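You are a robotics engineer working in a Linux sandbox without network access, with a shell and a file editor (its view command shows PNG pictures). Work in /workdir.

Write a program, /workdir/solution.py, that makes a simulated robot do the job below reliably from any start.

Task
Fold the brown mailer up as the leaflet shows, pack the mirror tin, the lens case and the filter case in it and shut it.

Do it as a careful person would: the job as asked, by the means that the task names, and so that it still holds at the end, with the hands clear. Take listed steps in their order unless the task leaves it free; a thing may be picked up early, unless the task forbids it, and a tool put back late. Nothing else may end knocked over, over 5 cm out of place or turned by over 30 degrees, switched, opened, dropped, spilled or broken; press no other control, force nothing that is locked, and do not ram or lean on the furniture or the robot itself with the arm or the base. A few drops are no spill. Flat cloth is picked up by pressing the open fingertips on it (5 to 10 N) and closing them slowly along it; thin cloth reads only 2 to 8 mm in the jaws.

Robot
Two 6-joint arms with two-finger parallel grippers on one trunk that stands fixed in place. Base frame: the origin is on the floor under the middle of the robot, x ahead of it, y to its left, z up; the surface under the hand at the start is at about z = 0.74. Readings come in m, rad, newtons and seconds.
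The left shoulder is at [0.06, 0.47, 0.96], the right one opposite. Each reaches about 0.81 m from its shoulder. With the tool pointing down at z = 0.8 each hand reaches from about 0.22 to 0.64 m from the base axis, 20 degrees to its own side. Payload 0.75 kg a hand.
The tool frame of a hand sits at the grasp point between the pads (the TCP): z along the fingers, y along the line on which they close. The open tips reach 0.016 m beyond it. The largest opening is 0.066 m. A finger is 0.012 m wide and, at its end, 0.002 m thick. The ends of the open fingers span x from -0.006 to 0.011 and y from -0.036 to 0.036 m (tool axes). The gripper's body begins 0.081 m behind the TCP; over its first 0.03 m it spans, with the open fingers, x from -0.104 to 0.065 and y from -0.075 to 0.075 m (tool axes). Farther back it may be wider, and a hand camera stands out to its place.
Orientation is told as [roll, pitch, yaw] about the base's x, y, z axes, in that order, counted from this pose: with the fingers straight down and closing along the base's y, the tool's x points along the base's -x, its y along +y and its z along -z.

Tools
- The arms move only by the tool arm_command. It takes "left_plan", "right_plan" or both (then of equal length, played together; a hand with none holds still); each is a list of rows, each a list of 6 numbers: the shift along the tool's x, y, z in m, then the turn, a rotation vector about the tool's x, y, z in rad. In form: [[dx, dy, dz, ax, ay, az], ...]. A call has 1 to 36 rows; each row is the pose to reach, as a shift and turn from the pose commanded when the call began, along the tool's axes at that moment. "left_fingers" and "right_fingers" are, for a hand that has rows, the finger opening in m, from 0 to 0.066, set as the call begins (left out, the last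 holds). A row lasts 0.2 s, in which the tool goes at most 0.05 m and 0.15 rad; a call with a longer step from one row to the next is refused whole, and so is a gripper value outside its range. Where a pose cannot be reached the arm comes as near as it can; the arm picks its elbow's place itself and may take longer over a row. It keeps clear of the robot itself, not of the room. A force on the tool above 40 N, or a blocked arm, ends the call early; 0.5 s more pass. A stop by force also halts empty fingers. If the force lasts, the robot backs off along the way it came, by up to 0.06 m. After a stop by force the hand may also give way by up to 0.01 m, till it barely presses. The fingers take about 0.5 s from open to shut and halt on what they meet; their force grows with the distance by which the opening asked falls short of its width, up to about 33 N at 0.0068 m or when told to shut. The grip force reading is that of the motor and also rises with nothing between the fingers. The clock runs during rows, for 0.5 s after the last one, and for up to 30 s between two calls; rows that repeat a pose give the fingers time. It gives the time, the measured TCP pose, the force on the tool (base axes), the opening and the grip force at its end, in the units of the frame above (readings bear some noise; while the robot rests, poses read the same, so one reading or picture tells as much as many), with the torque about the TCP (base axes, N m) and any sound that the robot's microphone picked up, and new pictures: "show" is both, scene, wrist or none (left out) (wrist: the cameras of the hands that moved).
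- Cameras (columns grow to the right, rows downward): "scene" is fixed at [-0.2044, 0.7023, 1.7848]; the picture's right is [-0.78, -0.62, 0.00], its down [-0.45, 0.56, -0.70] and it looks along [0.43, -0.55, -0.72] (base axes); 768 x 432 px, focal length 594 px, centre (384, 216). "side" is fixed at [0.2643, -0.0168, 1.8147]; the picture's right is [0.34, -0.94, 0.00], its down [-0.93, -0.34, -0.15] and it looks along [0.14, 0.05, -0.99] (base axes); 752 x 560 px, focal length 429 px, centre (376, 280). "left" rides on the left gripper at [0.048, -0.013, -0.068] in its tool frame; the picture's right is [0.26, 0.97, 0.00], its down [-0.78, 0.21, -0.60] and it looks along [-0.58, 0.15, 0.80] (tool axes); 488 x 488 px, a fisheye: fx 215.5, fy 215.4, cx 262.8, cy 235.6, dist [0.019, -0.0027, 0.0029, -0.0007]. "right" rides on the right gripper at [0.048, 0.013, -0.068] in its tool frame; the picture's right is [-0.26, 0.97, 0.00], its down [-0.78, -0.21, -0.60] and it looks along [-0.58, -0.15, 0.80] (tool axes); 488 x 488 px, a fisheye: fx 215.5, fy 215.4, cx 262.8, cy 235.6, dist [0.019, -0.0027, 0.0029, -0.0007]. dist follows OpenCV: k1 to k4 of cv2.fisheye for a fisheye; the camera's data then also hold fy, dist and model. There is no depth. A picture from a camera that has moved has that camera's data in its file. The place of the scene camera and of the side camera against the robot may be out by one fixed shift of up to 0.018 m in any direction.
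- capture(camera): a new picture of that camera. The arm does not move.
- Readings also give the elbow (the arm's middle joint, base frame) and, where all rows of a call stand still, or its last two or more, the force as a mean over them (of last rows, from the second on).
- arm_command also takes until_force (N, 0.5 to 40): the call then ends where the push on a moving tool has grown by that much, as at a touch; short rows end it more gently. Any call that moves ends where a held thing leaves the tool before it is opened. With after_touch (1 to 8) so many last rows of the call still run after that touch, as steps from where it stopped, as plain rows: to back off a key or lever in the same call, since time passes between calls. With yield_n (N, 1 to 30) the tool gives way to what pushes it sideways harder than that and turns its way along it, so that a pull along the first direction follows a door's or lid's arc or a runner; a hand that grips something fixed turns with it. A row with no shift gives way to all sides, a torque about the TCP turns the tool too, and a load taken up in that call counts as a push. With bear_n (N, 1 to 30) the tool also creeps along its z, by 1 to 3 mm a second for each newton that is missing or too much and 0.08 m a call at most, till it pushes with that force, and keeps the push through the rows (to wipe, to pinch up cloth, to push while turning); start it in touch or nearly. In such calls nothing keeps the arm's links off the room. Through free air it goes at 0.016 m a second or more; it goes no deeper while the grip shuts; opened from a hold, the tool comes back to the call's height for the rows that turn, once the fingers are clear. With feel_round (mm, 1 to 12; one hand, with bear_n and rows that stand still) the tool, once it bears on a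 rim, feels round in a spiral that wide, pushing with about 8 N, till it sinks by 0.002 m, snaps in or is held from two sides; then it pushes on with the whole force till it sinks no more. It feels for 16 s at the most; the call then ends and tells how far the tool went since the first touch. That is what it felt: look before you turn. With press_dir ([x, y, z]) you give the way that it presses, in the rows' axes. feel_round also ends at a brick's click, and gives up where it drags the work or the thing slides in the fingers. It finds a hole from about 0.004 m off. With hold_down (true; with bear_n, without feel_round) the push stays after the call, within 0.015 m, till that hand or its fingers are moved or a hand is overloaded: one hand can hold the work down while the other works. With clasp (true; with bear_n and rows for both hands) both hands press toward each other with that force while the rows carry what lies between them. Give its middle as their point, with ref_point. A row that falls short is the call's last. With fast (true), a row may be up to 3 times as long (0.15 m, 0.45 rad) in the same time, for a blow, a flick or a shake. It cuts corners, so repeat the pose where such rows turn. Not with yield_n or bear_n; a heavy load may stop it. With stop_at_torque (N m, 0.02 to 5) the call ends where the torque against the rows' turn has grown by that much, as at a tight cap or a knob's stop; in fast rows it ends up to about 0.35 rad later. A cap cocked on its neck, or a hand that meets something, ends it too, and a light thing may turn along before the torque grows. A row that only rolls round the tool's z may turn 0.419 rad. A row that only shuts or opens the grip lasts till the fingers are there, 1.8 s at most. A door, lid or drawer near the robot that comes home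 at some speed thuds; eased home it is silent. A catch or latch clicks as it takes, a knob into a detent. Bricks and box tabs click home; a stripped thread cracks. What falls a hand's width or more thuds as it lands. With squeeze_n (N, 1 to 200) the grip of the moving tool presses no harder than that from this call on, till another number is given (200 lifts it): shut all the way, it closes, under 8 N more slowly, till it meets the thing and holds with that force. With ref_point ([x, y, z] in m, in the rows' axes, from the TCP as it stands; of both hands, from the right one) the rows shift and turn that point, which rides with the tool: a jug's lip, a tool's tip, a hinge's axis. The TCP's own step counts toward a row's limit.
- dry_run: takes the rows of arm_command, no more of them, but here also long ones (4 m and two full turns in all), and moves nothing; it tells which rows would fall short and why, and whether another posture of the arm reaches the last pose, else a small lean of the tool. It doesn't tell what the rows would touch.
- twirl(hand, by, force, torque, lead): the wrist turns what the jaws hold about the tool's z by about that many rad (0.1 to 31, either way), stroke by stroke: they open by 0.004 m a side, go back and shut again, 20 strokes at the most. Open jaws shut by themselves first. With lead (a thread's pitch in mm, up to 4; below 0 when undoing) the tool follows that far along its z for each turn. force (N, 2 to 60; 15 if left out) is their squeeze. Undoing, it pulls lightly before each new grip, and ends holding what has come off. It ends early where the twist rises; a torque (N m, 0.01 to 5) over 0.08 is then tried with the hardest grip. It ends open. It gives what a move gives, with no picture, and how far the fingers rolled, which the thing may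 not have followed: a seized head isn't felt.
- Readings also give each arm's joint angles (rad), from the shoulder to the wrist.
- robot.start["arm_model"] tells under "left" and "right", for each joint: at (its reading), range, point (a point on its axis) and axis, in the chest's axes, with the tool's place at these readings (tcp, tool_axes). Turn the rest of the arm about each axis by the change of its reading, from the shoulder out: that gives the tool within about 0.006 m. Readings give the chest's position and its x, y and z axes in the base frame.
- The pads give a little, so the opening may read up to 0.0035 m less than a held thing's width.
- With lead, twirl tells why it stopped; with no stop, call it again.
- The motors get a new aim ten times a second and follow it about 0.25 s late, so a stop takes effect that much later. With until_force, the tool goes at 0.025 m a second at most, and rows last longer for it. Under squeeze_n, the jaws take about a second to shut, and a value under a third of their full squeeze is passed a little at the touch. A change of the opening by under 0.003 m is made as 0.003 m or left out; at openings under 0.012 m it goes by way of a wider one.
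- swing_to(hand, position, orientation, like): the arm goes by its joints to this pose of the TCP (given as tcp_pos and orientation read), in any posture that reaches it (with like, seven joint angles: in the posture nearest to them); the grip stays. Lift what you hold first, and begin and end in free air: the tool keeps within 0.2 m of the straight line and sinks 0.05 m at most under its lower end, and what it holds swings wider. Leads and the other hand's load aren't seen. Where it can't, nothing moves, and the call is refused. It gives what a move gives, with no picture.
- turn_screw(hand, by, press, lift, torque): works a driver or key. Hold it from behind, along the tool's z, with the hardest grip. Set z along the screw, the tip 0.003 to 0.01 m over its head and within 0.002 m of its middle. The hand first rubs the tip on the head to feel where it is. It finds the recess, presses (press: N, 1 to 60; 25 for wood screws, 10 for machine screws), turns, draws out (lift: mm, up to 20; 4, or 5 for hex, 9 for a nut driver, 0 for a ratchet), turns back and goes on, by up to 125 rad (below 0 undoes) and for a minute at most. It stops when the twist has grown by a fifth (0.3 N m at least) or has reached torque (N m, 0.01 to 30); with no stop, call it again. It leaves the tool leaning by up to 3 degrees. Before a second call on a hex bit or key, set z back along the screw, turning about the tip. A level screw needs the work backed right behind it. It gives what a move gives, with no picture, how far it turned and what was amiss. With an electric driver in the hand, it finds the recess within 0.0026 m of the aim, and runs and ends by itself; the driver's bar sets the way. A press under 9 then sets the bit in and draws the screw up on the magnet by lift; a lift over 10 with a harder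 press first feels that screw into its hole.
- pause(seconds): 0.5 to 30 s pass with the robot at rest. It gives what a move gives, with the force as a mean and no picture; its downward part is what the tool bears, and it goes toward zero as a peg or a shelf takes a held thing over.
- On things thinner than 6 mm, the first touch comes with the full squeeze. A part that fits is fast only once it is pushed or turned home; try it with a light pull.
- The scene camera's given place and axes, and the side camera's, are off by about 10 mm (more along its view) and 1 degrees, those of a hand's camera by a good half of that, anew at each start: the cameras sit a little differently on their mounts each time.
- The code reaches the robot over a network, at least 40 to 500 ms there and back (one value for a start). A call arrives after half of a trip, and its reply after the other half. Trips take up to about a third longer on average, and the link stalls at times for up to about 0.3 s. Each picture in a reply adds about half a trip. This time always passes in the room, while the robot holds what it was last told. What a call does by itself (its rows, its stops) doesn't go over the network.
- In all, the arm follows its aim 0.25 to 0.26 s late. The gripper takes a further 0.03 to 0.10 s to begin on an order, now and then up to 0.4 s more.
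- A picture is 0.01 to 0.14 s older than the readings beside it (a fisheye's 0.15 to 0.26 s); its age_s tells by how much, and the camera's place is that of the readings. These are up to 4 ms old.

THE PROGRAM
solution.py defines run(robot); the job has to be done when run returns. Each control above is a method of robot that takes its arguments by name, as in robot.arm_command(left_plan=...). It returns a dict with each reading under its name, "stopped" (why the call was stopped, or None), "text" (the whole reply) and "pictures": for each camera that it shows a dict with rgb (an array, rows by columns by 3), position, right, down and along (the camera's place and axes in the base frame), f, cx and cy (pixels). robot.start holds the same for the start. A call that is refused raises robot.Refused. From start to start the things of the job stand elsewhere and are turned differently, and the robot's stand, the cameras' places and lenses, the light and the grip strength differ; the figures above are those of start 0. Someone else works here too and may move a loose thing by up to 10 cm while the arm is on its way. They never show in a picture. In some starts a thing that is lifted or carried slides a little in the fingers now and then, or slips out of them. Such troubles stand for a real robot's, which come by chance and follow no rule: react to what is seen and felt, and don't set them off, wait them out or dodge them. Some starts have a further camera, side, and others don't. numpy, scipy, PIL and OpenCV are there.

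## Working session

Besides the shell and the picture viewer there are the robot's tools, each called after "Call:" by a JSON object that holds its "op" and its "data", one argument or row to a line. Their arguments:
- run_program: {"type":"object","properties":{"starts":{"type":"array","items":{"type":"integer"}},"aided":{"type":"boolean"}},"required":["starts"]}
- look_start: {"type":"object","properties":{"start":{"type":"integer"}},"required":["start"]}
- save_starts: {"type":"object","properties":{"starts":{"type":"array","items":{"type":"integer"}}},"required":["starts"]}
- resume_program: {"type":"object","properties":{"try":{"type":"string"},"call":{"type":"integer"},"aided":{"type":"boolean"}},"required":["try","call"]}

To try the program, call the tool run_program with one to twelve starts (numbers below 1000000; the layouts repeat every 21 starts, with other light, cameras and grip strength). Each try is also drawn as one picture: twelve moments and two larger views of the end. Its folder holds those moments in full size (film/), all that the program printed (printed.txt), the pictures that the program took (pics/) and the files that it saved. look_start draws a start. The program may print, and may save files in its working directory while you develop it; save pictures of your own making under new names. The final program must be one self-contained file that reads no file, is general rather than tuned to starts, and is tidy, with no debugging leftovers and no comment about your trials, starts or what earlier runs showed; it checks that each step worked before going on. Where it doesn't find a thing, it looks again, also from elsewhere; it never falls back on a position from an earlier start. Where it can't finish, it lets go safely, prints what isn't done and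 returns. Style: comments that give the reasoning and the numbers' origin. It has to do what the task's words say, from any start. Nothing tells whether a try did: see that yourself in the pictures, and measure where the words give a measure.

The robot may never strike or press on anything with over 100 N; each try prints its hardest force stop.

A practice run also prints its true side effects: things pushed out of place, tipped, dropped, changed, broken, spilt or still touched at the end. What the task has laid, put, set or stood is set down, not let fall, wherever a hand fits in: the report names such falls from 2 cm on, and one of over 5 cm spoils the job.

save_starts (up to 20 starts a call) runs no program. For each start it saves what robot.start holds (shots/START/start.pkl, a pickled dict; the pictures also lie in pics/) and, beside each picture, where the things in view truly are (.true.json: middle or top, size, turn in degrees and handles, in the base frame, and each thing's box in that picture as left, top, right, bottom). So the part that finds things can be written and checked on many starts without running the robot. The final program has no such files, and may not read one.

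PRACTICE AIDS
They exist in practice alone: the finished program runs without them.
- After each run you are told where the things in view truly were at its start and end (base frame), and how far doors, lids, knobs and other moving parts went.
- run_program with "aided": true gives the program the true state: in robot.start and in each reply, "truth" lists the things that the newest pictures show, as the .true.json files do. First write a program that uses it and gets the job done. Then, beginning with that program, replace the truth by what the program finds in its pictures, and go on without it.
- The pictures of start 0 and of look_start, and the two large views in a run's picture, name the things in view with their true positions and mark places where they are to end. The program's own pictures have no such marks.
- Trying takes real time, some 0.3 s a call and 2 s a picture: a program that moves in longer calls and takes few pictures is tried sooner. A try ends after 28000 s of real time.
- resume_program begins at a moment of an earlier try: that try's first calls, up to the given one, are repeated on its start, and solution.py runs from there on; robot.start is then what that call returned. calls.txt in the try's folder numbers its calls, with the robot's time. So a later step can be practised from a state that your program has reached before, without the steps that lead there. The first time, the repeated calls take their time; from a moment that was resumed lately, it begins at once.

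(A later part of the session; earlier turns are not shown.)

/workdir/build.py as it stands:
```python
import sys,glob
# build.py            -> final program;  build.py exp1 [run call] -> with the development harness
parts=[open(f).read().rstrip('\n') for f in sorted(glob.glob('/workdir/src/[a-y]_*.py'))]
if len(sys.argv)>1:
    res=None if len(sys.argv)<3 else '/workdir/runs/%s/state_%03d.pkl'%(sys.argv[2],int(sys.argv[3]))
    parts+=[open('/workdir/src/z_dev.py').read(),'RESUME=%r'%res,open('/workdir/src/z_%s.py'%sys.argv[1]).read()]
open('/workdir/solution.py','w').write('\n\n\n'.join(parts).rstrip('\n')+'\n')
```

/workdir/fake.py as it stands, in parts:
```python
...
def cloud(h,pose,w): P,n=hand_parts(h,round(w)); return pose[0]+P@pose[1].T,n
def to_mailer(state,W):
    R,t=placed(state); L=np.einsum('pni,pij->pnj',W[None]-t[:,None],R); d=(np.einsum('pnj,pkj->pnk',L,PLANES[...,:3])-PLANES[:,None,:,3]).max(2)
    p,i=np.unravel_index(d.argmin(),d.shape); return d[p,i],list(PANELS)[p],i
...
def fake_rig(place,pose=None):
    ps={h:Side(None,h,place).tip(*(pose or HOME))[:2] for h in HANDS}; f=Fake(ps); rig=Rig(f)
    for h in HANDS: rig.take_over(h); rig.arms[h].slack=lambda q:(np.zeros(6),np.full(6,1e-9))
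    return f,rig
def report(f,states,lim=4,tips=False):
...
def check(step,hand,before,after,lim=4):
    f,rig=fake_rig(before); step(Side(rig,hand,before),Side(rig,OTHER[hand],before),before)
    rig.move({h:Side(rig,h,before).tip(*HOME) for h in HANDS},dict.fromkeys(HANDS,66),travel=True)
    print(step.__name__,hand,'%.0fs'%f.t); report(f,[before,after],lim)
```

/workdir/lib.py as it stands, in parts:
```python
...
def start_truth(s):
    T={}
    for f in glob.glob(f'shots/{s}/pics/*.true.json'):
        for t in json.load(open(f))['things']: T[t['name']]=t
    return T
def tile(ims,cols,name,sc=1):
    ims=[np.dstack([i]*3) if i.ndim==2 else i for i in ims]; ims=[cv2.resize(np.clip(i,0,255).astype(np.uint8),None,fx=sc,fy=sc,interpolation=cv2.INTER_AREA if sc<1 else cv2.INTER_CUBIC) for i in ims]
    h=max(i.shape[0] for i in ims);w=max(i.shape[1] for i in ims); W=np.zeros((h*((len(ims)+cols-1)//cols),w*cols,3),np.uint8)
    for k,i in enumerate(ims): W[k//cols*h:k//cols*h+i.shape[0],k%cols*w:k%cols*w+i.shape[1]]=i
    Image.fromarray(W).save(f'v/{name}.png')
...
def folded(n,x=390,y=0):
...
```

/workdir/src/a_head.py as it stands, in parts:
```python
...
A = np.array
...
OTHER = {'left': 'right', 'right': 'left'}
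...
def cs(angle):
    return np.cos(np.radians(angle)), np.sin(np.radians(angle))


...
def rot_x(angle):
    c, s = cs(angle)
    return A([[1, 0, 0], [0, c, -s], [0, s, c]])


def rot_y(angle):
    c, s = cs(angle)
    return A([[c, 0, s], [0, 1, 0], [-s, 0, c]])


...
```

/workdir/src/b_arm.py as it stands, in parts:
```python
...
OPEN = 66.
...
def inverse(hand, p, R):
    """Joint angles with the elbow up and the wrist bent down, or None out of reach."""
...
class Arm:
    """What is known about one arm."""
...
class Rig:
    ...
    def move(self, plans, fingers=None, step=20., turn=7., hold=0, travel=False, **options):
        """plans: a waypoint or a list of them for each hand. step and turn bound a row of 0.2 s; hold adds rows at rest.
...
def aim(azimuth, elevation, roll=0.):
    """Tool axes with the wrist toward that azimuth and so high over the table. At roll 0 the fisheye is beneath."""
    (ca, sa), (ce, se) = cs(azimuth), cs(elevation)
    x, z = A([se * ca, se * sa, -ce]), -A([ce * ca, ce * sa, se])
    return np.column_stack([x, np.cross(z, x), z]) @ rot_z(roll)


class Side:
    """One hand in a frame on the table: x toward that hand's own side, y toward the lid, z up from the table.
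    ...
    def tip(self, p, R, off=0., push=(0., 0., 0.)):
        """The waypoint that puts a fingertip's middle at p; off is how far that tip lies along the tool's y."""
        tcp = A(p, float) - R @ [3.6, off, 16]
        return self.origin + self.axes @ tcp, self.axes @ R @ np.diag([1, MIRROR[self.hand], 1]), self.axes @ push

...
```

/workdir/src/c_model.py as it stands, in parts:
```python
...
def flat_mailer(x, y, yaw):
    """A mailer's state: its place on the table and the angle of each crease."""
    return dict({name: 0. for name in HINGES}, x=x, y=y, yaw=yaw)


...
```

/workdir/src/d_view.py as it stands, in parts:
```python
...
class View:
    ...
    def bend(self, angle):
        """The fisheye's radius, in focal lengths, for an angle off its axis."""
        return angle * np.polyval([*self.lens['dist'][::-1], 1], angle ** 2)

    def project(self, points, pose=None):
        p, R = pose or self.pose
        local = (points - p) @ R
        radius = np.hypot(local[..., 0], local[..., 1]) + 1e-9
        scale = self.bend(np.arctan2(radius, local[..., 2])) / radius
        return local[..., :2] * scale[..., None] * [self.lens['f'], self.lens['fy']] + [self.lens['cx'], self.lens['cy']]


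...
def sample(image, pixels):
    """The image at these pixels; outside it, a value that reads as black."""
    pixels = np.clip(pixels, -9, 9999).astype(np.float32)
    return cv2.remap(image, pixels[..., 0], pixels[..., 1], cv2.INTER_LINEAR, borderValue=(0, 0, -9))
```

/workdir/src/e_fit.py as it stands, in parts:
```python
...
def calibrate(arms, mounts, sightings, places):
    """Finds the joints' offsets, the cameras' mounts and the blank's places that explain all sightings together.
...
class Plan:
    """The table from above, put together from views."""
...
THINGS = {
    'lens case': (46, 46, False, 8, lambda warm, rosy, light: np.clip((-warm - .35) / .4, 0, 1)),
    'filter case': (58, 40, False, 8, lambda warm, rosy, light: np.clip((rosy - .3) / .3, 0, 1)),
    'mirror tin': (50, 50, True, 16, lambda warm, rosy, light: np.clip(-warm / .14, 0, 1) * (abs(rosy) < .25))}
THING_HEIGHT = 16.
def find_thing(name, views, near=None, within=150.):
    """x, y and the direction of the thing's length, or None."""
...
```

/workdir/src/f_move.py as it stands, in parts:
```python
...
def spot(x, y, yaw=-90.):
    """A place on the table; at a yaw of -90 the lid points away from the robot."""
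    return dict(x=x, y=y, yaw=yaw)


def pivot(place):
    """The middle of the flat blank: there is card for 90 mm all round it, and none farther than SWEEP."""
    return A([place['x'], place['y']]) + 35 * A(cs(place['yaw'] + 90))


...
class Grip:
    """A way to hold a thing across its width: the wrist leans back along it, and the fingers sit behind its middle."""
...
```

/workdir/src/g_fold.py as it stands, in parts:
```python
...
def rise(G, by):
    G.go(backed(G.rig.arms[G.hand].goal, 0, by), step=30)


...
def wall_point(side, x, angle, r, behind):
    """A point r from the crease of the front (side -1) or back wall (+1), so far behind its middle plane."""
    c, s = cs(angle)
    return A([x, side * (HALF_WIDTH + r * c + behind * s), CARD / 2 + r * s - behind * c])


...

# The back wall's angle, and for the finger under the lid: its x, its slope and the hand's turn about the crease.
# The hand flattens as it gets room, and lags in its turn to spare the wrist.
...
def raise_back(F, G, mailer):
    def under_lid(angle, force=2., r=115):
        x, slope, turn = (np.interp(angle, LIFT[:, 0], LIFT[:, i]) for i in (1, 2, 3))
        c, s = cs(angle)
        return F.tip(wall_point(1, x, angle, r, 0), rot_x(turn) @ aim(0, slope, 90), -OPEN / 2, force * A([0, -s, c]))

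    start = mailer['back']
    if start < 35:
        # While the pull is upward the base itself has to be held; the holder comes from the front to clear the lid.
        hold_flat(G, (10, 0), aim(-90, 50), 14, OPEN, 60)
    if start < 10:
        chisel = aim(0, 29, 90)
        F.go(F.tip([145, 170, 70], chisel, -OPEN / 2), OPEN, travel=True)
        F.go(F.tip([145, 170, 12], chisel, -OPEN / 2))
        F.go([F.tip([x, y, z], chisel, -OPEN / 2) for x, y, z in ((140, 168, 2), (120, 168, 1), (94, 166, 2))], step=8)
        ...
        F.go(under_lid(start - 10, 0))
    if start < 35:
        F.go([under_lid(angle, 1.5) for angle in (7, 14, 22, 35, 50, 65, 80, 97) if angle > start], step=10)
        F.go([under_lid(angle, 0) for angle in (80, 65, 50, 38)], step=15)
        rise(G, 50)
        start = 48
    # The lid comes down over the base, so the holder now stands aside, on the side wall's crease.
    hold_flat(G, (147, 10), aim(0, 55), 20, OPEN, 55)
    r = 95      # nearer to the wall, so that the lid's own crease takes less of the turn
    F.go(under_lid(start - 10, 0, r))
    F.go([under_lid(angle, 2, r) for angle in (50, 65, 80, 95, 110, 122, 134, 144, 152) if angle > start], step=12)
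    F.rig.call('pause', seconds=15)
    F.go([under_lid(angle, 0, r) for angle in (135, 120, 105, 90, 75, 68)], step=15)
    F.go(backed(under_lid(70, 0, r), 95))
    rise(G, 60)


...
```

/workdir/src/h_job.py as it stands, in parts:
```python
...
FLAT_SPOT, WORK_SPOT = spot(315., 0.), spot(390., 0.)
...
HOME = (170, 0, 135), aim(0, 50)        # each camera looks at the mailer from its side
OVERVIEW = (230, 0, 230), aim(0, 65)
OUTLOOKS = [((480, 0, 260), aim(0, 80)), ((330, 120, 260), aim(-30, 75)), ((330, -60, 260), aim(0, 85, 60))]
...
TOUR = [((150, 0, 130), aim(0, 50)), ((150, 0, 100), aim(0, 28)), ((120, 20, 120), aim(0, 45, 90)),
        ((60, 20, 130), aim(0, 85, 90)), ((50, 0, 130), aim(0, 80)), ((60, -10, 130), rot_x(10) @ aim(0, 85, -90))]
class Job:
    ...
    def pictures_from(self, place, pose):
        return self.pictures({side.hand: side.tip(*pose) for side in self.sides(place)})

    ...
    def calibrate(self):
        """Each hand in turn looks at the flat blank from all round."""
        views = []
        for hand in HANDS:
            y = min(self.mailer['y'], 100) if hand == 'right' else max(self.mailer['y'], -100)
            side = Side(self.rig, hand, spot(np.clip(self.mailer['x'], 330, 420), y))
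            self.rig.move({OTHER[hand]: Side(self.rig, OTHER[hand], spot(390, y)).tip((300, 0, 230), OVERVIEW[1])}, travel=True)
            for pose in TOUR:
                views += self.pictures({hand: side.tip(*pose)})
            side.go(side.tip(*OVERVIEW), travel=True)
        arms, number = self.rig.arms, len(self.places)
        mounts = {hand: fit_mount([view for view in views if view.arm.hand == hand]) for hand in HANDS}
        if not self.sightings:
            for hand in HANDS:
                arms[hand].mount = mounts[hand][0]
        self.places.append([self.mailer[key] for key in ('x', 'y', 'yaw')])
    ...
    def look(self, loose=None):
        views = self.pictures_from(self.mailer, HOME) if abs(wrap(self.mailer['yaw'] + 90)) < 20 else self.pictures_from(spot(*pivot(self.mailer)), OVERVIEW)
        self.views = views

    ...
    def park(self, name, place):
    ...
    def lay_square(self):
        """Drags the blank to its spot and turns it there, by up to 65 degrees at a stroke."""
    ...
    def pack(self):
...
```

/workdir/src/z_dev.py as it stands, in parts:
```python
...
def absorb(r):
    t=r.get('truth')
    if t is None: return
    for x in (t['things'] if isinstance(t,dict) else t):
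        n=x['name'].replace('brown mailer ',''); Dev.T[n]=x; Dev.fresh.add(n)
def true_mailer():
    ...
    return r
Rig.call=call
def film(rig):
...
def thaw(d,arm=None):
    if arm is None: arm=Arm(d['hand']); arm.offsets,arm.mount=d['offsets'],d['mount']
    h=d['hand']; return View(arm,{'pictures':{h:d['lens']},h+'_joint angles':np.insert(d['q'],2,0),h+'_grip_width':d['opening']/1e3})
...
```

```bash
cd /workdir; cat > u6.py <<'E'
exec(open('fake.py').read())
for X in (305,315,325):
  F=Side(None,'right',spot(X,0))
  for r,ang,turn,slope in ((115,148,95,-21),(115,152,95,-23),(115,152,88,-23),(105,152,85,-23),(105,152,85,-28),(105,150,88,-26),(95,150,80,-30)):
    P=F.tip(wall_point(1,72,ang,r,0),rot_x(turn)@aim(0,slope,90),-33); W,n=cloud('right',P,66); q=inverse('right',*P[:2]); d,p,i=to_mailer(dict(flat_mailer(X,0,-90),back=ang-3),W[np.linalg.norm(W-P[0],axis=1)>55])
    if X==315: print(X,r,ang,turn,slope,'z %.0f'%(W[:,2].min()-740),n[W[:,2].argmin()],np.degrees(q).round(),'%.0f'%d,p,'stand %.0f'%np.maximum(W[:,0]-180,W[:,2]-830).min())
E
python3 u6.py
cat > u5.py <<'E'
exec(open('fake.py').read())
STIFFNESS=STIFFNESS*1e6
s=folded(3); a=dict(s,**{'right inner':15}); check(crease_side,'right',s,a,1); b=dict(s,back=90,front=90,**{'right inner':90,'right top':90,'right outer':90}); check(roll_side,'right',a,b,1)
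s=folded(4); check(fold_wing,'right',s,dict(s,**{'right wing':93}),1); a=folded(5); s=dict(a,tuck=0); check(fold_tuck,'left',s,a,1); check(shut_lid,'left',a,folded(6),1)
E
python3 u5.py | cut -c1-130
```

```text
315 115 148 95 -21 z -1 fish [  36.   50.  121.  105.   86. -176.] -1 right inner stand 20
315 115 152 95 -23 z -8 fish [  36.   52.  120.  102.   86. -176.] -1 right top stand 21
315 115 152 88 -23 z -6 fish [  36.   53.  119.  103.   89. -170.] -1 right wing stand 22
315 105 152 85 -23 z -11 fish [  35.   54.  116.  102.   90. -166.] -0 right back ear stand 30
315 105 152 85 -28 z -12 fish [  34.   55.  112.   96.   91. -163.] -1 right inner stand 33
315 105 150 88 -26 z -8 fish [  34.   54.  114.   98.   89. -167.] -1 right wing stand 34
315 95 150 80 -30 z -16 fish [  33.   58.  108.   94.   94. -157.] -1 right inner stand 45
crease_side right 27s
  grip_front 205 l0 -1 f-/front@4|l1 -1 f-/front@4
  grip_front 206 l0 -1 f-/front@4|l1 -1 f-/front@4
  crease_by_edge 41 r0 -0 f-/right inner@-0|r1 0 f-/right inner@0
  leave_front 211 l0 -1 f-/front@4|l1 -1 f-/front@4
roll_side right 64s
  grip_front 205 l0 -1 f-/front@4|l1 -1 f+/front@-0
  grip_front 206 l0 -1 f-/front@4|l1 -1 f+/front@-0
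  roll_side 240 r0 -1 f+/right inner@4
  roll_side 249 r0 -1 f-/right inner@0
  roll_side 257 r0 -1 f-/right front ear@0|r1 -1 f+/right inner@-0
  leave_front 211 l0 -1 f-/front@4|l1 -1 f+/front@-0
  roll_side 266 r0 0 f+/right front ear@-0|r1 -1 f+/right inner@4
  roll_side 269 r0 -0 f+/right front ear@0|r1 -1 f-/right outer@11
  roll_side 269 r0 -1 f+/right front ear@0|r1 -1 f-/right outer@4
  roll_side 269 r0 -1 f+/right front ear@-0|r1 -1 f-/right outer@-0
  roll_side 269 r0 -1 f+/right front ear@-0|r1 -1 f-/right outer@4
  roll_side 269 r0 -1 f+/right front ear@0|r1 -1 f+/right inner@14
fold_wing right 31s
  grip_front 205 l0 -1 f+/front@-0|l1 -1 f+/front@-0
  grip_front 206 l0 -1 f+/front@0|l1 -1 f+/front@0
  swing_flap 158 r0 -1 f+/right wing@14|r1 -1 f+/right wing@4
  swing_flap 160 r1 -1 f+/right wing@11
  swing_flap 160 r0 0 f-/lid@-0|r1 -1 f+/right wing@21
  swing_flap 160 r0 -0 f-/lid@0|r1 -1 f+/right wing@32
  swing_flap 161 r0 -1 f-/lid@7|r1 -1 f+/right wing@32
  swing_flap 162 r1 -1 f+/right wing@11
  leave_front 211 l0 -1 f+/front@0|l1 -1 f+/front@0
fold_tuck left 34s
  press_side 307 r0 0 f-/right top@-0|r1 0 f-/right top@-0
  fold_tuck 324 l0 -1 f+/tuck@0
  fold_tuck 325 l0 -1 f+/tuck@0|l1 -1 f+/tuck@11
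  fold_tuck 326 l1 -1 f-/tuck@7
  leave_side 311 r0 1 f-/right top@0|r1 1 f-/right top@0
shut_lid left 23s
  press_side 307 r0 0 f-/right top@-0|r1 0 f-/right top@-0
  shut_lid 349 l0 -1 f+/tuck@51
  leave_side 311 r0 1 f-/right top@0|r1 1 f-/right top@0
  shut_lid 352 l0 -1 rail/tuck@121|l1 -0 f+/lid@0
  shut_lid 353 l0 -1 rail/tuck@121|l1 -0 f+/lid@-0
  check 71 l0 -1 f+/tuck@51
```

```bash
cd /workdir; cat > u6.py <<'E'
exec(open('fake.py').read())
F=Side(None,'right',spot(315,0))
for r,ang,turn,slope,lift in ((115,110,85,-8,0),(110,130,86,-14,6),(110,152,88,-23,12),(110,152,86,-23,16),(105,152,86,-23,16),(100,152,86,-23,20),(100,152,80,-23,20),(95,152,84,-23,22)):
    P=F.tip(wall_point(1,72,ang,r,0),rot_y(-lift)@rot_x(turn)@aim(0,slope,90),-33); W,n=cloud('right',P,66); q=inverse('right',*P[:2]); far=np.flatnonzero(np.linalg.norm(W-(P[0]+P[1]@[3.6,-33,16]),axis=1)>25); d,p,i=to_mailer(dict(flat_mailer(315,0,-90),back=ang-3,**{'right wing':14}),W[far])
    print(r,ang,turn,slope,lift,'z %.0f'%(W[:,2].min()-740),n[W[:,2].argmin()],np.degrees(q).round(),'%.0f'%d,n[far[i]],p,'stand %.0f'%np.maximum(W[:,0]-180,W[:,2]-830).min())
E
python3 u6.py
```

```text
115 110 85 -8 0 z 50 fish [  34.   42.  124.  116.   84. -162.] -1 f- right wing stand 52
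110 130 86 -14 6 z 34 fish [  35.   42.  125.  110.   80. -162.] -1 f- right wing stand 33
110 152 88 -23 12 z 11 fish [  36.   45.  121.  100.   77. -160.] -1 f- right wing stand 26
110 152 86 -23 16 z 17 fish [  36.   43.  122.   99.   74. -154.] -1 f- right wing stand 26
105 152 86 -23 16 z 15 fish [  36.   43.  121.   98.   74. -154.] -1 f- right wing stand 30
100 152 86 -23 20 z 20 fish [  36.   41.  120.   96.   70. -149.] 0 f- right wing stand 35
100 152 80 -23 20 z 20 fish [  36.   42.  120.   98.   72. -145.] -1 f- right wing stand 33
95 152 84 -23 22 z 21 fish [  36.   41.  119.   95.   69. -145.] 0 f- right wing stand 39
```

```bash
cd /workdir; python3 - <<'E'
p='src/g_fold.py'; s=open(p).read()
a=s.index("# The back wall's angle, and for the finger"); b=s.index("    start = mailer['back']")
s=s[:a]+'''# The back wall's angle, and for the finger under the lid: its x, its slope, the hand's turn about the crease and the
# wrist's rise. The hand flattens as it gets room, lags in its turn to spare the wrist, and rises to clear the table.
LIFT = A([(0, 94, 29, 0, 0), (7, 92, 28, 6, 0), (14, 86, 24, 11, 0), (22, 78, 18, 18, 0), (35, 72, 10, 28, 0),
          (70, 72, 6, 56, 0), (90, 72, 0, 75, 0), (110, 72, -8, 83, 5), (130, 72, -14, 86, 12), (155, 72, -24, 86, 21)])


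def raise_back(F, G, mailer):
    def under_lid(angle, force=2., r=115):
        x, slope, turn, lift = (np.interp(angle, LIFT[:, 0], LIFT[:, i]) for i in (1, 2, 3, 4))
        c, s = cs(angle)
        return F.tip(wall_point(1, x, angle, r, 0), rot_y(-lift) @ rot_x(turn) @ aim(0, slope, 90), -OPEN / 2,
                     force * A([0, -s, c]))

'''+s[b:]
s=s.replace("    r = 95      #","    r = 100     #")
open(p,'w').write(s)
E
cat > u7.py <<'E'
exec(open('fake.py').read())
STIFFNESS=STIFFNESS*1e6
def pictures(self,poses):
    self.rig.move(poses, dict.fromkeys(poses, OPEN), travel=True, hold=2); return [None]*len(poses)
Job.pictures=pictures; Job.locate=lambda s,n,v:s.things[n]; Grip.holds=lambda s,x:True
def job_at(m,pose=OVERVIEW):
    f,rig=fake_rig(WORK_SPOT,pose); j=Job(f); j.rig=rig; j.mailer=dict(m); return f,j
for s in (0,3,7,11,15):
    T=start_truth(s); m=T['brown mailer']; m=flat_mailer(m['centre'][0]*1e3,m['centre'][1]*1e3,m['yaw']); f,j=job_at(m); print('start',s)
    j.things={n:A([T[n]['centre'][0]*1e3,T[n]['centre'][1]*1e3,T[n]['yaw']]) for n in THINGS}
    for pose in OUTLOOKS+[OVERVIEW]: j.pictures_from(WORK_SPOT,pose)
    def tour():
      try: j.calibrate()
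      except AttributeError: pass
    tour()
    j.park('lens case',A([400,400.])); j.park('filter case',A([380,-380.])); j.look(); j.lay_square(); tour(); j.look()
    print('%.0fs'%f.t); report(f,[],-9)
f,j=job_at(folded(4),HOME); j.things={'mirror tin':A([330,420,0]),'lens case':A([500,380,30]),'filter case':A([380,-380,0])}; j.pack(); print('pack',f.t); report(f,[folded(4)],5)
E
python3 u7.py | cut -c1-130
```

```text
start 0
182s
start 3Traceback (most recent call last):
  File "/workdir/u7.py", line 15, in <module>
    tour()
    ~~~~^^
  File "/workdir/u7.py", line 13, in tour
    try: j.calibrate()
         ~~~~~~~~~~~^^
  File "<string>", line 59, in calibrate
  File "/workdir/u7.py", line 4, in pictures
    self.rig.move(poses, dict.fromkeys(poses, OPEN), travel=True, hold=2); return [None]*len(poses)
    ~~~~~~~~~~~~~^^^^^^^^^^^^^^^^^^^^^^^^^^^^^^^^^^^^^^^^^^^^^^^^^^^^^^^^
  File "<string>", line 176, in move
  File "<string>", line 144, in legs
  File "<string>", line 131, in leg
  File "<string>", line 127, in solve
Trouble: a pose is out of the right reach
```

```bash
cd /workdir; python3 - <<'E'
p='src/h_job.py'; s=open(p).read()
s=s.replace('''            y = min(self.mailer['y'], 100) if hand == 'right' else max(self.mailer['y'], -100)
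            side = Side(self.rig, hand, spot(np.clip(self.mailer['x'], 330, 420), y))
            self.rig.move({OTHER[hand]: Side(self.rig, OTHER[hand], spot(390, y)).tip((300, 0, 230), OVERVIEW[1])}, travel=True)
''','''            y = min(self.mailer['y'], 20) if hand == 'right' else max(self.mailer['y'], -20)
            side = Side(self.rig, hand, spot(np.clip(self.mailer['x'], 330, 400), y))
''')
open(p,'w').write(s)
E
python3 u7.py | cut -c1-130
```

```text
start 0
175s
start 3
171s
start 7
155s
start 11
149s
  pictures 4 rsing 8 
  drag 31 rstand 9 
start 15
169s
pack 101.2
  carry_in 182 l0 3 f+/base@0
  carry_in 183 l0 3 f+/base@-0
  pack_at_end 172 l0 4 f+/base@-0
  carry_in 182 l0 3 f-/base@0
  carry_in 183 l0 3 f+/base@-0
  pack_at_end 172 l0 4 f+/base@0
  carry_in 182 r0 5 f-/base@0
  carry_in 183 r0 5 f+/base@-0
  pack 201 r0 5 fish/tuck@100
```

```bash
cd /workdir; cat > u6.py <<'E'
exec(open('lib.py').read())
for pose in [HOME,OVERVIEW]+TOUR:
    print(pose[0],[[int(np.degrees(inverse('right',*Side(None,'right',spot(X,y)).tip(*pose)[:2])[4])) for X in (315,330,350,390,430)] for y in (-60,0,20)])
E
python3 u6.py
```

```text
(170, 0, 135) [[43, 45, 46, 49, 52], [38, 39, 41, 44, 48], [36, 38, 40, 43, 47]]
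(230, 0, 230) [[64, 64, 65, 67, 69], [59, 60, 61, 64, 67], [58, 59, 60, 63, 66]]
(150, 0, 130) [[41, 42, 44, 47, 50], [36, 37, 39, 43, 47], [34, 36, 38, 42, 46]]
(150, 0, 100) [[58, 58, 59, 60, 61], [53, 53, 54, 55, 56], [51, 52, 52, 53, 54]]
(120, 20, 120) [[42, 43, 44, 47, 51], [37, 38, 40, 43, 47], [35, 37, 38, 42, 46]]
(60, 20, 130) [[59, 61, 62, 66, 71], [65, 66, 68, 72, 78], [67, 68, 70, 75, 82]]
(50, 0, 130) [[53, 54, 56, 60, 64], [58, 59, 61, 65, 70], [60, 61, 63, 67, 73]]
(60, -10, 130) [[49, 50, 50, 52, 55], [55, 55, 56, 58, 62], [57, 57, 58, 61, 64]]
```

```bash
cd /workdir; python3 - <<'E'
p='src/h_job.py'; s=open(p).read()
a=s.index("        views = self.pictures_from(self.mailer, HOME) if"); b=s.index("        self.views = views")
s=s[:a]+'''        x, y = pivot(self.mailer)
        views = self.pictures_from(spot(np.clip(x - 35, 315, 430), np.clip(y, -60, 60)), HOME)
'''+s[b:]
open(p,'w').write(s)
E
python3 build.py exp1
```

```text
(no output)
```

Call:
{"op": "run_program", "data": {
  "starts": [0,3,11,15],
  "aided": true
}}

```text
start 0: the program ran to its end; ended at 164 s after 75 calls; force stops 0; side effects: none; picture: runs/051_start0/film.png
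truly, at the start (base frame, m): brown mailer middle [0.479, -0.033, 0.741], turned 115.0 degrees; mirror tin middle [0.416, 0.387, 0.748], turned -90.0 degrees; brown mailer inside top [0.475, -0.035, 0.743], turned 115.0 degrees; lens case middle [0.579, 0.35, 0.748], turned -40.0 degrees; filter case middle [0.321, -0.344, 0.748], turned 132.0 degrees; brown mailer right inner wall middle [0.401, 0.136, 0.741], turned to -0.0 degrees (shut 90.0, open 0.0); brown mailer tuck flap middle [0.265, -0.131, 0.741], turned to -0.0 degrees (shut 90.0, open 0.0); brown mailer lid middle [0.334, -0.1, 0.741], turned to -0.0 degrees (shut 90.0, open 0.0); brown mailer right wall top middle [0.414, 0.108, 0.741], turned to -0.0 degrees (shut 90.0, open 0.0); brown mailer right lid wing middle [0.291, -0.006, 0.741], turned to 0.0 degrees (shut 90.0, open 0.0); brown mailer right outer wall middle [0.428, 0.078, 0.741], turned to -0.0 degrees (shut 90.0, open 0.0); brown mailer back wall middle [0.405, -0.067, 0.741], turned to -0.0 degrees (shut 90.0, open 0.0); brown mailer left lid wing middle [0.376, -0.193, 0.741], turned to 0.0 degrees (shut 90.0, open 0.0); brown mailer right back ear middle [0.36, 0.036, 0.741], turned to 0.0 degrees (shut 90.0, open 0.0); brown mailer right front ear middle [0.504, 0.102, 0.741], turned to -0.0 degrees (shut 90.0, open 0.0); brown mailer left back ear middle [0.454, -0.168, 0.741], turned to 0.0 degrees (shut 90.0, open 0.0)
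truly, at the end (base frame, m): brown mailer middle [0.329, 0.019, 0.742], turned -123.0 degrees; mirror tin middle [0.416, 0.387, 0.748], turned -90.0 degrees; brown mailer inside top [0.332, 0.017, 0.743], turned -123.0 degrees; lens case middle [0.579, 0.35, 0.748], turned -40.0 degrees; filter case middle [0.321, -0.344, 0.748], turned 132.0 degrees; brown mailer left front ear middle [0.324, 0.157, 0.742], turned to 0.3 degrees (shut 90.0, open 0.0); brown mailer right back ear middle [0.334, -0.118, 0.742], turned to 0.5 degrees (shut 90.0, open 0.0); brown mailer right lid wing middle [0.407, -0.154, 0.742], turned to 0.5 degrees (shut 90.0, open 0.0); brown mailer right wall top middle [0.245, -0.111, 0.742], turned to 0.1 degrees (shut 90.0, open 0.0); brown mailer right inner wall middle [0.228, -0.137, 0.742], turned to 0.1 degrees (shut 90.0, open 0.0); brown mailer left outer wall middle [0.395, 0.122, 0.742], turned to 0.0 degrees (shut 90.0, open 0.0); brown mailer right outer wall middle [0.263, -0.084, 0.742], turned to 0.0 degrees (shut 90.0, open 0.0); brown mailer left wall top middle [0.413, 0.149, 0.742], turned to 0.0 degrees (shut 90.0, open 0.0); brown mailer left inner wall middle [0.43, 0.176, 0.742], turned to 0.0 degrees (shut 90.0, open 0.0); brown mailer front wall middle [0.262, 0.063, 0.742], turned to 0.1 degrees (shut 90.0, open 0.0); brown mailer back wall middle [0.397, -0.025, 0.741], turned to -0.0 degrees (shut 90.0, open 0.0)
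truly, parts that move: brown mailer right inner wall turns from 90 (shut) to 0 (open) degrees: -0 at the start, -0 to 0.1 on the way, 0.1 at the end; brown mailer tuck flap turns from 90 (shut) to 0 (open) degrees: -0 at the start, -0 to 0.4 on the way, 0.4 at the end; brown mailer lid turns from 90 (shut) to 0 (open) degrees: -0 at the start, -0 to 0.1 on the way, 0 at the end; brown mailer right wall top turns from 90 (shut) to 0 (open) degrees: -0 at the start, -0 to 0.2 on the way, 0.1 at the end; brown mailer right lid wing turns from 90 (shut) to 0 (open) degrees: 0 at the start, 0 to 0.5 on the way, 0.5 at the end; brown mailer right outer wall turns from 90 (shut) to 0 (open) degrees: -0 at the start, -0 to -0 on the way, 0 at the end; brown mailer back wall turns from 90 (shut) to 0 (open) degrees: -0 at the start, -0 to -0 on the way, -0 at the end; brown mailer left lid wing turns from 90 (shut) to 0 (open) degrees: 0 at the start, 0 to 0.5 on the way, 0.5 at the end
TROUBLE the blank does not come to its spot look:1240 73

start 3: the program ran to its end; ended at 197 s after 84 calls; force stops 0; side effects: none; picture: runs/051_start3/film.png
truly, at the start (base frame, m): brown mailer middle [0.482, 0.209, 0.741], turned 110.0 degrees; mirror tin middle [0.28, 0.343, 0.748], turned -66.0 degrees; brown mailer inside top [0.478, 0.208, 0.743], turned 110.0 degrees; lens case middle [0.316, 0.469, 0.748], turned -122.0 degrees; filter case middle [0.332, -0.181, 0.748], turned 97.0 degrees; brown mailer tuck flap middle [0.261, 0.13, 0.741], turned to -0.0 degrees (shut 90.0, open 0.0); brown mailer left lid wing middle [0.366, 0.058, 0.741], turned to 0.0 degrees (shut 90.0, open 0.0); brown mailer lid middle [0.332, 0.155, 0.741], turned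 to -0.0 degrees (shut 90.0, open 0.0); brown mailer left back ear middle [0.446, 0.076, 0.741], turned to 0.0 degrees (shut 90.0, open 0.0); brown mailer back wall middle [0.406, 0.182, 0.741], turned to -0.0 degrees (shut 90.0, open 0.0); brown mailer right lid wing middle [0.297, 0.252, 0.741], turned to 0.0 degrees (shut 90.0, open 0.0); brown mailer left outer wall middle [0.523, 0.094, 0.741], turned to -0.0 degrees (shut 90.0, open 0.0); brown mailer right back ear middle [0.369, 0.288, 0.741], turned to 0.0 degrees (shut 90.0, open 0.0); brown mailer left wall top middle [0.534, 0.063, 0.741], turned to -0.0 degrees (shut 90.0, open 0.0); brown mailer left inner wall middle [0.545, 0.034, 0.741], turned to -0.0 degrees (shut 90.0, open 0.0); brown mailer right inner wall middle [0.419, 0.384, 0.741], turned to -0.0 degrees (shut 90.0, open 0.0)
truly, at the end (base frame, m): brown mailer middle [0.343, 0.026, 0.741], turned -115.0 degrees; mirror tin middle [0.28, 0.343, 0.748], turned -66.0 degrees; brown mailer inside top [0.347, 0.024, 0.743], turned -115.0 degrees; lens case middle [0.316, 0.469, 0.748], turned -122.0 degrees; filter case middle [0.437, -0.353, 0.748], turned 178.0 degrees; brown mailer left front ear middle [0.32, 0.161, 0.742], turned to 0.3 degrees (shut 90.0, open 0.0); brown mailer right inner wall middle [0.263, -0.142, 0.742], turned to 0.0 degrees (shut 90.0, open 0.0); brown mailer right wall top middle [0.277, -0.114, 0.742], turned to 0.0 degrees (shut 90.0, open 0.0); brown mailer left outer wall middle [0.395, 0.137, 0.742], turned to 0.0 degrees (shut 90.0, open 0.0); brown mailer right back ear middle [0.366, -0.109, 0.742], turned to 0.9 degrees (shut 90.0, open 0.0); brown mailer left wall top middle [0.409, 0.166, 0.742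], turned to 0.0 degrees (shut 90.0, open 0.0); brown mailer right outer wall middle [0.291, -0.085, 0.742], turned to 0.1 degrees (shut 90.0, open 0.0); brown mailer left inner wall middle [0.423, 0.194, 0.742], turned to 0.0 degrees (shut 90.0, open 0.0); brown mailer front wall middle [0.27, 0.06, 0.742], turned to 0.2 degrees (shut 90.0, open 0.0); brown mailer right lid wing middle [0.443, -0.135, 0.742], turned to 0.4 degrees (shut 90.0, open 0.0); brown mailer right front ear middle [0.223, -0.042, 0.742], turned to 0.3 degrees (shut 90.0, open 0.0)
truly, parts that move: brown mailer tuck flap turns from 90 (shut) to 0 (open) degrees: -0 at the start, -0 to 0.7 on the way, 0.7 at the end; brown mailer left lid wing turns from 90 (shut) to 0 (open) degrees: 0 at the start, 0 to 0.3 on the way, 0.3 at the end; brown mailer lid turns from 90 (shut) to 0 (open) degrees: -0 at the start, -0 to 0.1 on the way, 0 at the end; brown mailer left back ear turns from 90 (shut) to 0 (open) degrees: 0 at the start, 0 to 0.5 on the way, 0.5 at the end; brown mailer back wall turns from 90 (shut) to 0 (open) degrees: -0 at the start, -0 to -0 on the way, -0 at the end; brown mailer right lid wing turns from 90 (shut) to 0 (open) degrees: 0 at the start, 0 to 0.4 on the way, 0.4 at the end; brown mailer left outer wall turns from 90 (shut) to 0 (open) degrees: -0 at the start, -0 to 0.1 on the way, 0 at the end; brown mailer right back ear turns from 90 (shut) to 0 (open) degrees: 0 at the start, 0 to 0.9 on the way, 0.9 at the end
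TROUBLE the blank does not come to its spot look:1240 82

start 11: the program ran to its end; ended at 312 s after 134 calls; force stops 0; side effects: none; picture: runs/051_start11/film.png
truly, at the start (base frame, m): brown mailer middle [0.241, 0.065, 0.741], turned -104.0 degrees; mirror tin middle [0.336, 0.46, 0.748], turned -21.0 degrees; brown mailer inside top [0.245, 0.064, 0.743], turned -104.0 degrees; lens case middle [0.431, 0.274, 0.748], turned -173.0 degrees; filter case middle [0.382, -0.246, 0.748], turned -178.0 degrees; brown mailer back wall middle [0.319, 0.045, 0.741], turned to -0.0 degrees (shut 90.0, open 0.0); brown mailer right back ear middle [0.29, -0.063, 0.741], turned to 0.0 degrees (shut 90.0, open 0.0); brown mailer right outer wall middle [0.211, -0.054, 0.741], turned to -0.0 degrees (shut 90.0, open 0.0); brown mailer lid middle [0.396, 0.026, 0.741], turned to -0.0 degrees (shut 90.0, open 0.0); brown mailer right lid wing middle [0.37, -0.074, 0.741], turned to 0.0 degrees (shut 90.0, open 0.0); brown mailer right wall top middle [0.203, -0.085, 0.741], turned to -0.0 degrees (shut 90.0, open 0.0); brown mailer front wall middle [0.163, 0.085, 0.741], turned to 0.0 degrees (shut 90.0, open 0.0); brown mailer left inner wall middle [0.287, 0.246, 0.741], turned to -0.0 degrees (shut 90.0, open 0.0); brown mailer right front ear middle [0.137, -0.024, 0.741], turned to -0.0 degrees (shut 90.0, open 0.0); brown mailer left back ear middle [0.345, 0.155, 0.741], turned to 0.0 degrees (shut 90.0, open 0.0); brown mailer right inner wall middle [0.195, -0.116, 0.741], turned to 0.0 degrees (shut 90.0, open 0.0)
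truly, at the end (base frame, m): brown mailer middle [0.385, 0.0, 0.741], turned -91.0 degrees; mirror tin middle [0.336, 0.46, 0.748], turned -21.0 degrees; brown mailer inside top [0.389, 0.0, 0.743], turned -91.0 degrees; lens case middle [0.383, 0.347, 0.748], turned 0.0 degrees; filter case middle [0.376, -0.347, 0.748], turned 0.0 degrees; brown mailer right lid wing middle [0.441, -0.104, 0.849], turned to 15.3 degrees (shut 90.0, open 0.0); brown mailer left lid wing middle [0.45, 0.102, 0.849], turned to 0.4 degrees (shut 90.0, open 0.0); brown mailer right inner wall middle [0.381, -0.186, 0.742], turned to 0.2 degrees (shut 90.0, open 0.0); brown mailer left inner wall middle [0.388, 0.186, 0.742], turned to -0.0 degrees (shut 90.0, open 0.0); brown mailer left wall top middle [0.388, 0.155, 0.742], turned to 0.7 degrees (shut 90.0, open 0.0); brown mailer right wall top middle [0.382, -0.155, 0.742], turned to 0.4 degrees (shut 90.0, open 0.0); brown mailer right back ear middle [0.442, -0.113, 0.768], turned to -10.9 degrees (shut 90.0, open 0.0); brown mailer left back ear middle [0.447, 0.111, 0.768], turned to -10.9 degrees (shut 90.0, open 0.0); brown mailer left outer wall middle [0.387, 0.122, 0.742], turned to 0.1 degrees (shut 90.0, open 0.0); brown mailer right outer wall middle [0.382, -0.123, 0.742], turned to 0.0 degrees (shut 90.0, open 0.0); brown mailer left front ear middle [0.308, 0.114, 0.742], turned to 1.2 degrees (shut 90.0, open 0.0)
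truly, parts that move: brown mailer back wall turns from 90 (shut) to 0 (open) degrees: -0 at the start, -0.1 to 96.8 on the way, 81.5 at the end; brown mailer right back ear turns from 90 (shut) to 0 (open) degrees: 0 at the start, -24.8 to 0.1 on the way, -10.9 at the end; brown mailer right outer wall turns from 90 (shut) to 0 (open) degrees: -0 at the start, -0 to 0.1 on the way, 0 at the end; brown mailer lid turns from 90 (shut) to 0 (open) degrees: -0 at the start, -0 to 17.8 on the way, 4.6 at the end; brown mailer right lid wing turns from 90 (shut) to 0 (open) degrees: 0 at the start, 0 to 34.5 on the way, 15.3 at the end; brown mailer right wall top turns from 90 (shut) to 0 (open) degrees: -0 at the start, -0 to 0.5 on the way, 0.4 at the end; brown mailer front wall turns from 90 (shut) to 0 (open) degrees: 0 at the start, 0 to 0.3 on the way, 0.1 at the end; brown mailer left inner wall turns from 90 (shut) to 0 (open) degrees: -0 at the start, -0 to -0 on the way, -0 at the end
TROUBLE failed crease_front left look:1240 132

start 15: the program ran to its end; ended at 188 s after 84 calls; force stops 0; side effects: none; picture: runs/051_start15/film.png
truly, at the start (base frame, m): brown mailer middle [0.404, 0.127, 0.741], turned 158.0 degrees; mirror tin middle [0.568, 0.445, 0.748], turned 21.0 degrees; brown mailer inside top [0.402, 0.123, 0.743], turned 158.0 degrees; lens case middle [0.353, 0.51, 0.748], turned -56.0 degrees; filter case middle [0.455, -0.242, 0.748], turned -30.0 degrees; brown mailer right lid wing middle [0.248, 0.018, 0.741], turned to 0.0 degrees (shut 90.0, open 0.0); brown mailer lid middle [0.344, -0.021, 0.741], turned to -0.0 degrees (shut 90.0, open 0.0); brown mailer right back ear middle [0.27, 0.096,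 0.741], turned to 0.0 degrees (shut 90.0, open 0.0); brown mailer back wall middle [0.374, 0.052, 0.741], turned to -0.0 degrees (shut 90.0, open 0.0); brown mailer tuck flap middle [0.316, -0.09, 0.741], turned to -0.0 degrees (shut 90.0, open 0.0); brown mailer right outer wall middle [0.29, 0.173, 0.741], turned to -0.0 degrees (shut 90.0, open 0.0); brown mailer left lid wing middle [0.439, -0.06, 0.741], turned to 0.0 degrees (shut 90.0, open 0.0); brown mailer right wall top middle [0.26, 0.185, 0.741], turned to -0.0 degrees (shut 90.0, open 0.0); brown mailer left back ear middle [0.478, 0.012, 0.741], turned to 0.0 degrees (shut 90.0, open 0.0); brown mailer right inner wall middle [0.231, 0.197, 0.741], turned to -0.0 degrees (shut 90.0, open 0.0); brown mailer right front ear middle [0.33, 0.243, 0.741], turned to -0.0 degrees (shut 90.0, open 0.0)
truly, at the end (base frame, m): brown mailer middle [0.323, 0.006, 0.742], turned -97.0 degrees; mirror tin middle [0.568, 0.445, 0.748], turned 21.0 degrees; brown mailer inside top [0.327, 0.006, 0.743], turned -97.0 degrees; lens case middle [0.353, 0.51, 0.748], turned -56.0 degrees; filter case middle [0.471, -0.344, 0.748], turned -180.0 degrees; brown mailer left inner wall middle [0.346, 0.191, 0.742], turned to 0.0 degrees (shut 90.0, open 0.0); brown mailer right inner wall middle [0.299, -0.179, 0.742], turned to 0.0 degrees (shut 90.0, open 0.0); brown mailer left wall top middle [0.342, 0.16, 0.742], turned to 0.1 degrees (shut 90.0, open 0.0); brown mailer right wall top middle [0.303, -0.147, 0.742], turned to -0.0 degrees (shut 90.0, open 0.0); brown mailer left outer wall middle [0.338, 0.128, 0.742], turned to 0.0 degrees (shut 90.0, open 0.0); brown mailer right outer wall middle [0.307, -0.115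, 0.742], turned to 0.0 degrees (shut 90.0, open 0.0); brown mailer left front ear middle [0.258, 0.128, 0.742], turned to 0.3 degrees (shut 90.0, open 0.0); brown mailer right back ear middle [0.387, -0.115, 0.742], turned to 0.5 degrees (shut 90.0, open 0.0); brown mailer left back ear middle [0.415, 0.108, 0.742], turned to 0.7 degrees (shut 90.0, open 0.0); brown mailer right front ear middle [0.23, -0.095, 0.742], turned to 0.3 degrees (shut 90.0, open 0.0); brown mailer right lid wing middle [0.468, -0.116, 0.742], turned to 0.6 degrees (shut 90.0, open 0.0)
truly, parts that move: brown mailer right lid wing turns from 90 (shut) to 0 (open) degrees: 0 at the start, 0 to 0.6 on the way, 0.6 at the end; brown mailer lid turns from 90 (shut) to 0 (open) degrees: -0 at the start, -0 to -0 on the way, 0 at the end; brown mailer right back ear turns from 90 (shut) to 0 (open) degrees: 0 at the start, 0 to 0.5 on the way, 0.5 at the end; brown mailer back wall turns from 90 (shut) to 0 (open) degrees: -0 at the start, -0 to -0 on the way, 0 at the end; brown mailer tuck flap turns from 90 (shut) to 0 (open) degrees: -0 at the start, -0 to 0.7 on the way, 0.7 at the end; brown mailer right outer wall turns from 90 (shut) to 0 (open) degrees: -0 at the start, -0 to 0.1 on the way, 0 at the end; brown mailer left lid wing turns from 90 (shut) to 0 (open) degrees: 0 at the start, 0 to 0.4 on the way, 0.4 at the end; brown mailer right wall top turns from 90 (shut) to 0 (open) degrees: -0 at the start, -0 to -0 on the way, -0 at the end
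TROUBLE the blank does not come to its spot look:1240 82
```

```bash
cd /workdir; for s in 0 3 11 15; do echo == $s; cut -c1-230 runs/051_start$s/log.txt; done; ls runs/051_start0 | head -30
```

```text
== 0
survey [np.float64(-0.4), np.float64(-9.0), np.float64(-0.8)] [1.6 2.6 1.  1.1 0.9 1.1 1.5 2.2 2.  2.  2.2 3. ] [array([ 7., -8.]), array([ -5., -10.]), array([ 4., -9.])]
23 62s drag 479 -33 115 
28 72s drag 396 8 115 
33 83s drag 405 39 141 
38 92s drag 381 28 141 
43 103s drag 395 48 170 
48 112s drag 364 36 170 
53 122s drag 377 42 -171 
58 132s drag 352 35 -171 
63 142s drag 357 36 -153 
68 152s drag 357 32 -122 
73 162s drag 329 19 -123 
end 329 19 -123 
== 3
survey [np.float64(-0.3), np.float64(9.1), np.float64(0.8)] [0.8 0.9 1.4 0.7 0.8 1.3 1.3 1.6 1.2 0.9 0.8 1.3] [array([-6.,  7.]), array([6., 5.]), array([-2.,  5.])]
hover filter case [6. 5. 2.] 0.71 moved [0. 0.]
32 84s drag 482 209 110 
37 96s drag 399 25 105 
42 108s drag 403 33 135 
47 119s drag 391 42 156 
52 131s drag 395 45 177 
57 141s drag 372 36 174 
62 152s drag 388 41 -172 
67 162s drag 354 37 -173 
72 173s drag 360 37 -155 
77 183s drag 357 35 -143 
82 194s drag 343 26 -115 
end 343 26 -115 
== 11
survey [np.float64(6.2), np.float64(3.8), np.float64(-0.5)] [0.5 1.  0.7 0.6 1.2 0.8 0.9 1.7 0.7 1.  0.9 0.8] [array([7., 4.]), array([6., 8.]), array([-200.,  -38.])]
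hover lens case [  5.   4. 179.] 0.82 moved [0. 0.]
hover filter case [  8.   4. 178.] 0.78 moved [0. 0.]
41 98s drag 241 65 -104 
46 108s drag 307 10 -94 
51 116s drag 314 3 -92 
tour [np.float64(5.2), np.float64(3.5), np.float64(0.1)] [0.8 1.2 0.5 0.7 1.2 0.9 0.9 1.9 0.7 1.  0.9 0.7 0.7 0.8 0.9 0.9 0.9 0.8 1.5 1.3 1.3 2.  1.9 1.4] [ 1.   0.4 -0.2 -4.2 -1.3  0.8] [-1.  -0.4  0.1  3.7 -1.5 -0.1]
68 162s drag 314 3 -92 
78 185s crease_wing right 312 5 -91 
88 208s crease_wing right 310 6 -91 rw14
107 268s raise_back right 305 9 -91 b88? l5? lbe-11 rbe-11 rw15
112 276s shift 384 1 -90 b88? l5? lbe-11 rbe-11 rw15
122 293s crease_front right 384 0 -90 b82? l5? lbe-11 rbe-11 rw15
132 311s crease_front left 385 0 -91 b82? l5? lbe-11 rbe-11 rw15
end 385 0 -91 b82? l5? lbe-11 rbe-11 rw15
== 15
survey [np.float64(-2.4), np.float64(-1.1), np.float64(0.2)] [1.1 1.3 1.9 1.1 1.3 1.1 1.  1.3 1.2 0.5 0.5 1.1] [array([-5.,  0.]), array([-1.,  2.]), array([-456.,  155.])]
hover filter case [ -1.   0. 180.] 0.74 moved [0. 0.]
32 87s drag 404 127 158 
37 98s drag 371 44 156 
42 108s drag 390 44 178 
47 118s drag 359 37 178 
52 127s drag 374 39 -166 
57 137s drag 350 34 -166 
62 146s drag 357 35 -150 
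67 157s drag 362 28 -123 
72 166s drag 330 21 -125 
77 176s drag 330 12 -103 
82 186s drag 323 6 -97 
end 323 6 -97 
calls.txt
film
film.png
log.txt
look_023.pkl
look_028.pkl
look_033.pkl
look_038.pkl
look_043.pkl
look_048.pkl
look_053.pkl
look_058.pkl
look_063.pkl
look_068.pkl
look_073.pkl
pics
printed.txt
solution.py
state_023.pkl
state_028.pkl
state_033.pkl
state_038.pkl
state_043.pkl
state_048.pkl
state_053.pkl
state_058.pkl
state_063.pkl
state_068.pkl
state_073.pkl
survey_020.pkl
```

```bash
cd /workdir; cat >> lib.py <<'E'
exec(open('/workdir/src/z_dev.py').read().replace('Rig.call=call',''))
def load(path):
    d=pickle.load(open(path,'rb')); arms={}
    for x in d['views']:
        a=arms.setdefault(x['hand'],Arm(x['hand'])); a.offsets,a.mount=x['offsets'],x['mount']
    d['V']=[thaw(x,arms[x['hand']]) for x in d['views']]; return d
def plan_image(V,step=3,h=0):
    p=Plan(V,step,h); L=A([sample(v.rgb,v.project(p.points)) for v in V]); return ((L*p.weights[...,None]).sum(0)/(p.weights.sum(0)[...,None]+1e-12))[::-1,::-1],p
E
cat > u8.py <<'E'
exec(open('lib.py').read())
I=[]
for s in (0,3,11,15):
    d=load(glob.glob(f'runs/051_start{s}/survey*.pkl')[0]); im,p=plan_image(d['V'],2,8); I.append(im)
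tile(I,2,'out',1)
E
python3 u8.py
```

```text
(no output)
```

View /workdir/v/out.png

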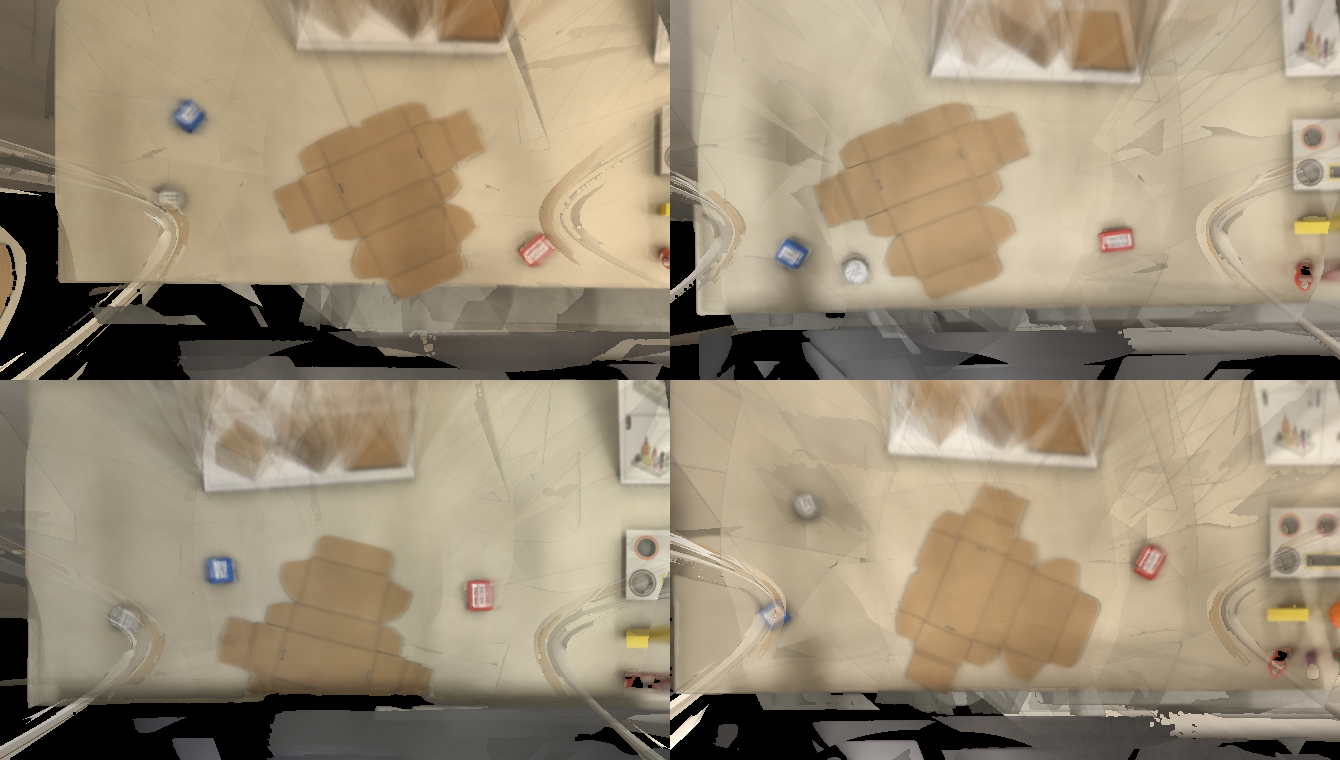

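```bash
cd /workdir; python3 - <<'E'
p='src/d_view.py'; s=open(p).read()
s=s.replace('''        """The fisheye's radius, in focal lengths, for an angle off its axis."""
        return angle * np.polyval([*self.lens['dist'][::-1], 1], angle ** 2)''','''        """The fisheye's radius, in focal lengths, for an angle off its axis. The polynomial holds to the corners only."""
        return angle * np.polyval([*self.lens['dist'][::-1], 1], np.minimum(angle, 1.6) ** 2)''')
open(p,'w').write(s)
E
cat > u8.py <<'E'
exec(open('lib.py').read())
I=[]
for s in (0,3,11,15):
    d=load(glob.glob(f'runs/051_start{s}/survey*.pkl')[0]); V=d['V']; t=A(d['T']['mirror tin']['centre'])*1e3; t[2]=756
    best=sorted(V,key=lambda v:-(v.pose[0][2]-756)/np.linalg.norm(v.pose[0]-t)**3*(0<v.project(t).min() and v.project(t).max()<487))[:4]
    for v in best:
        u=v.project(t); c=cv2.getRectSubPix(v.lens['rgb'],(80,80),(float(u[0]),float(u[1]))); I.append(c); m=cv2.getRectSubPix(v.maps[...,0].copy(),(80,80),(float(u[0]),float(u[1]))); I.append(128+m*400)
    r=find_thing('mirror tin',V,t,20); print(s,r,find_thing.score)
tile(I,8,'out',2)
E
python3 u8.py
```

```text
0 [420. 378.   0.] 0.6522974
3 [278. 348.   0.] 0.7315641
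11 [340. 464.   0.] 0.6526997
15 [564. 444.   0.] 0.52016354
```

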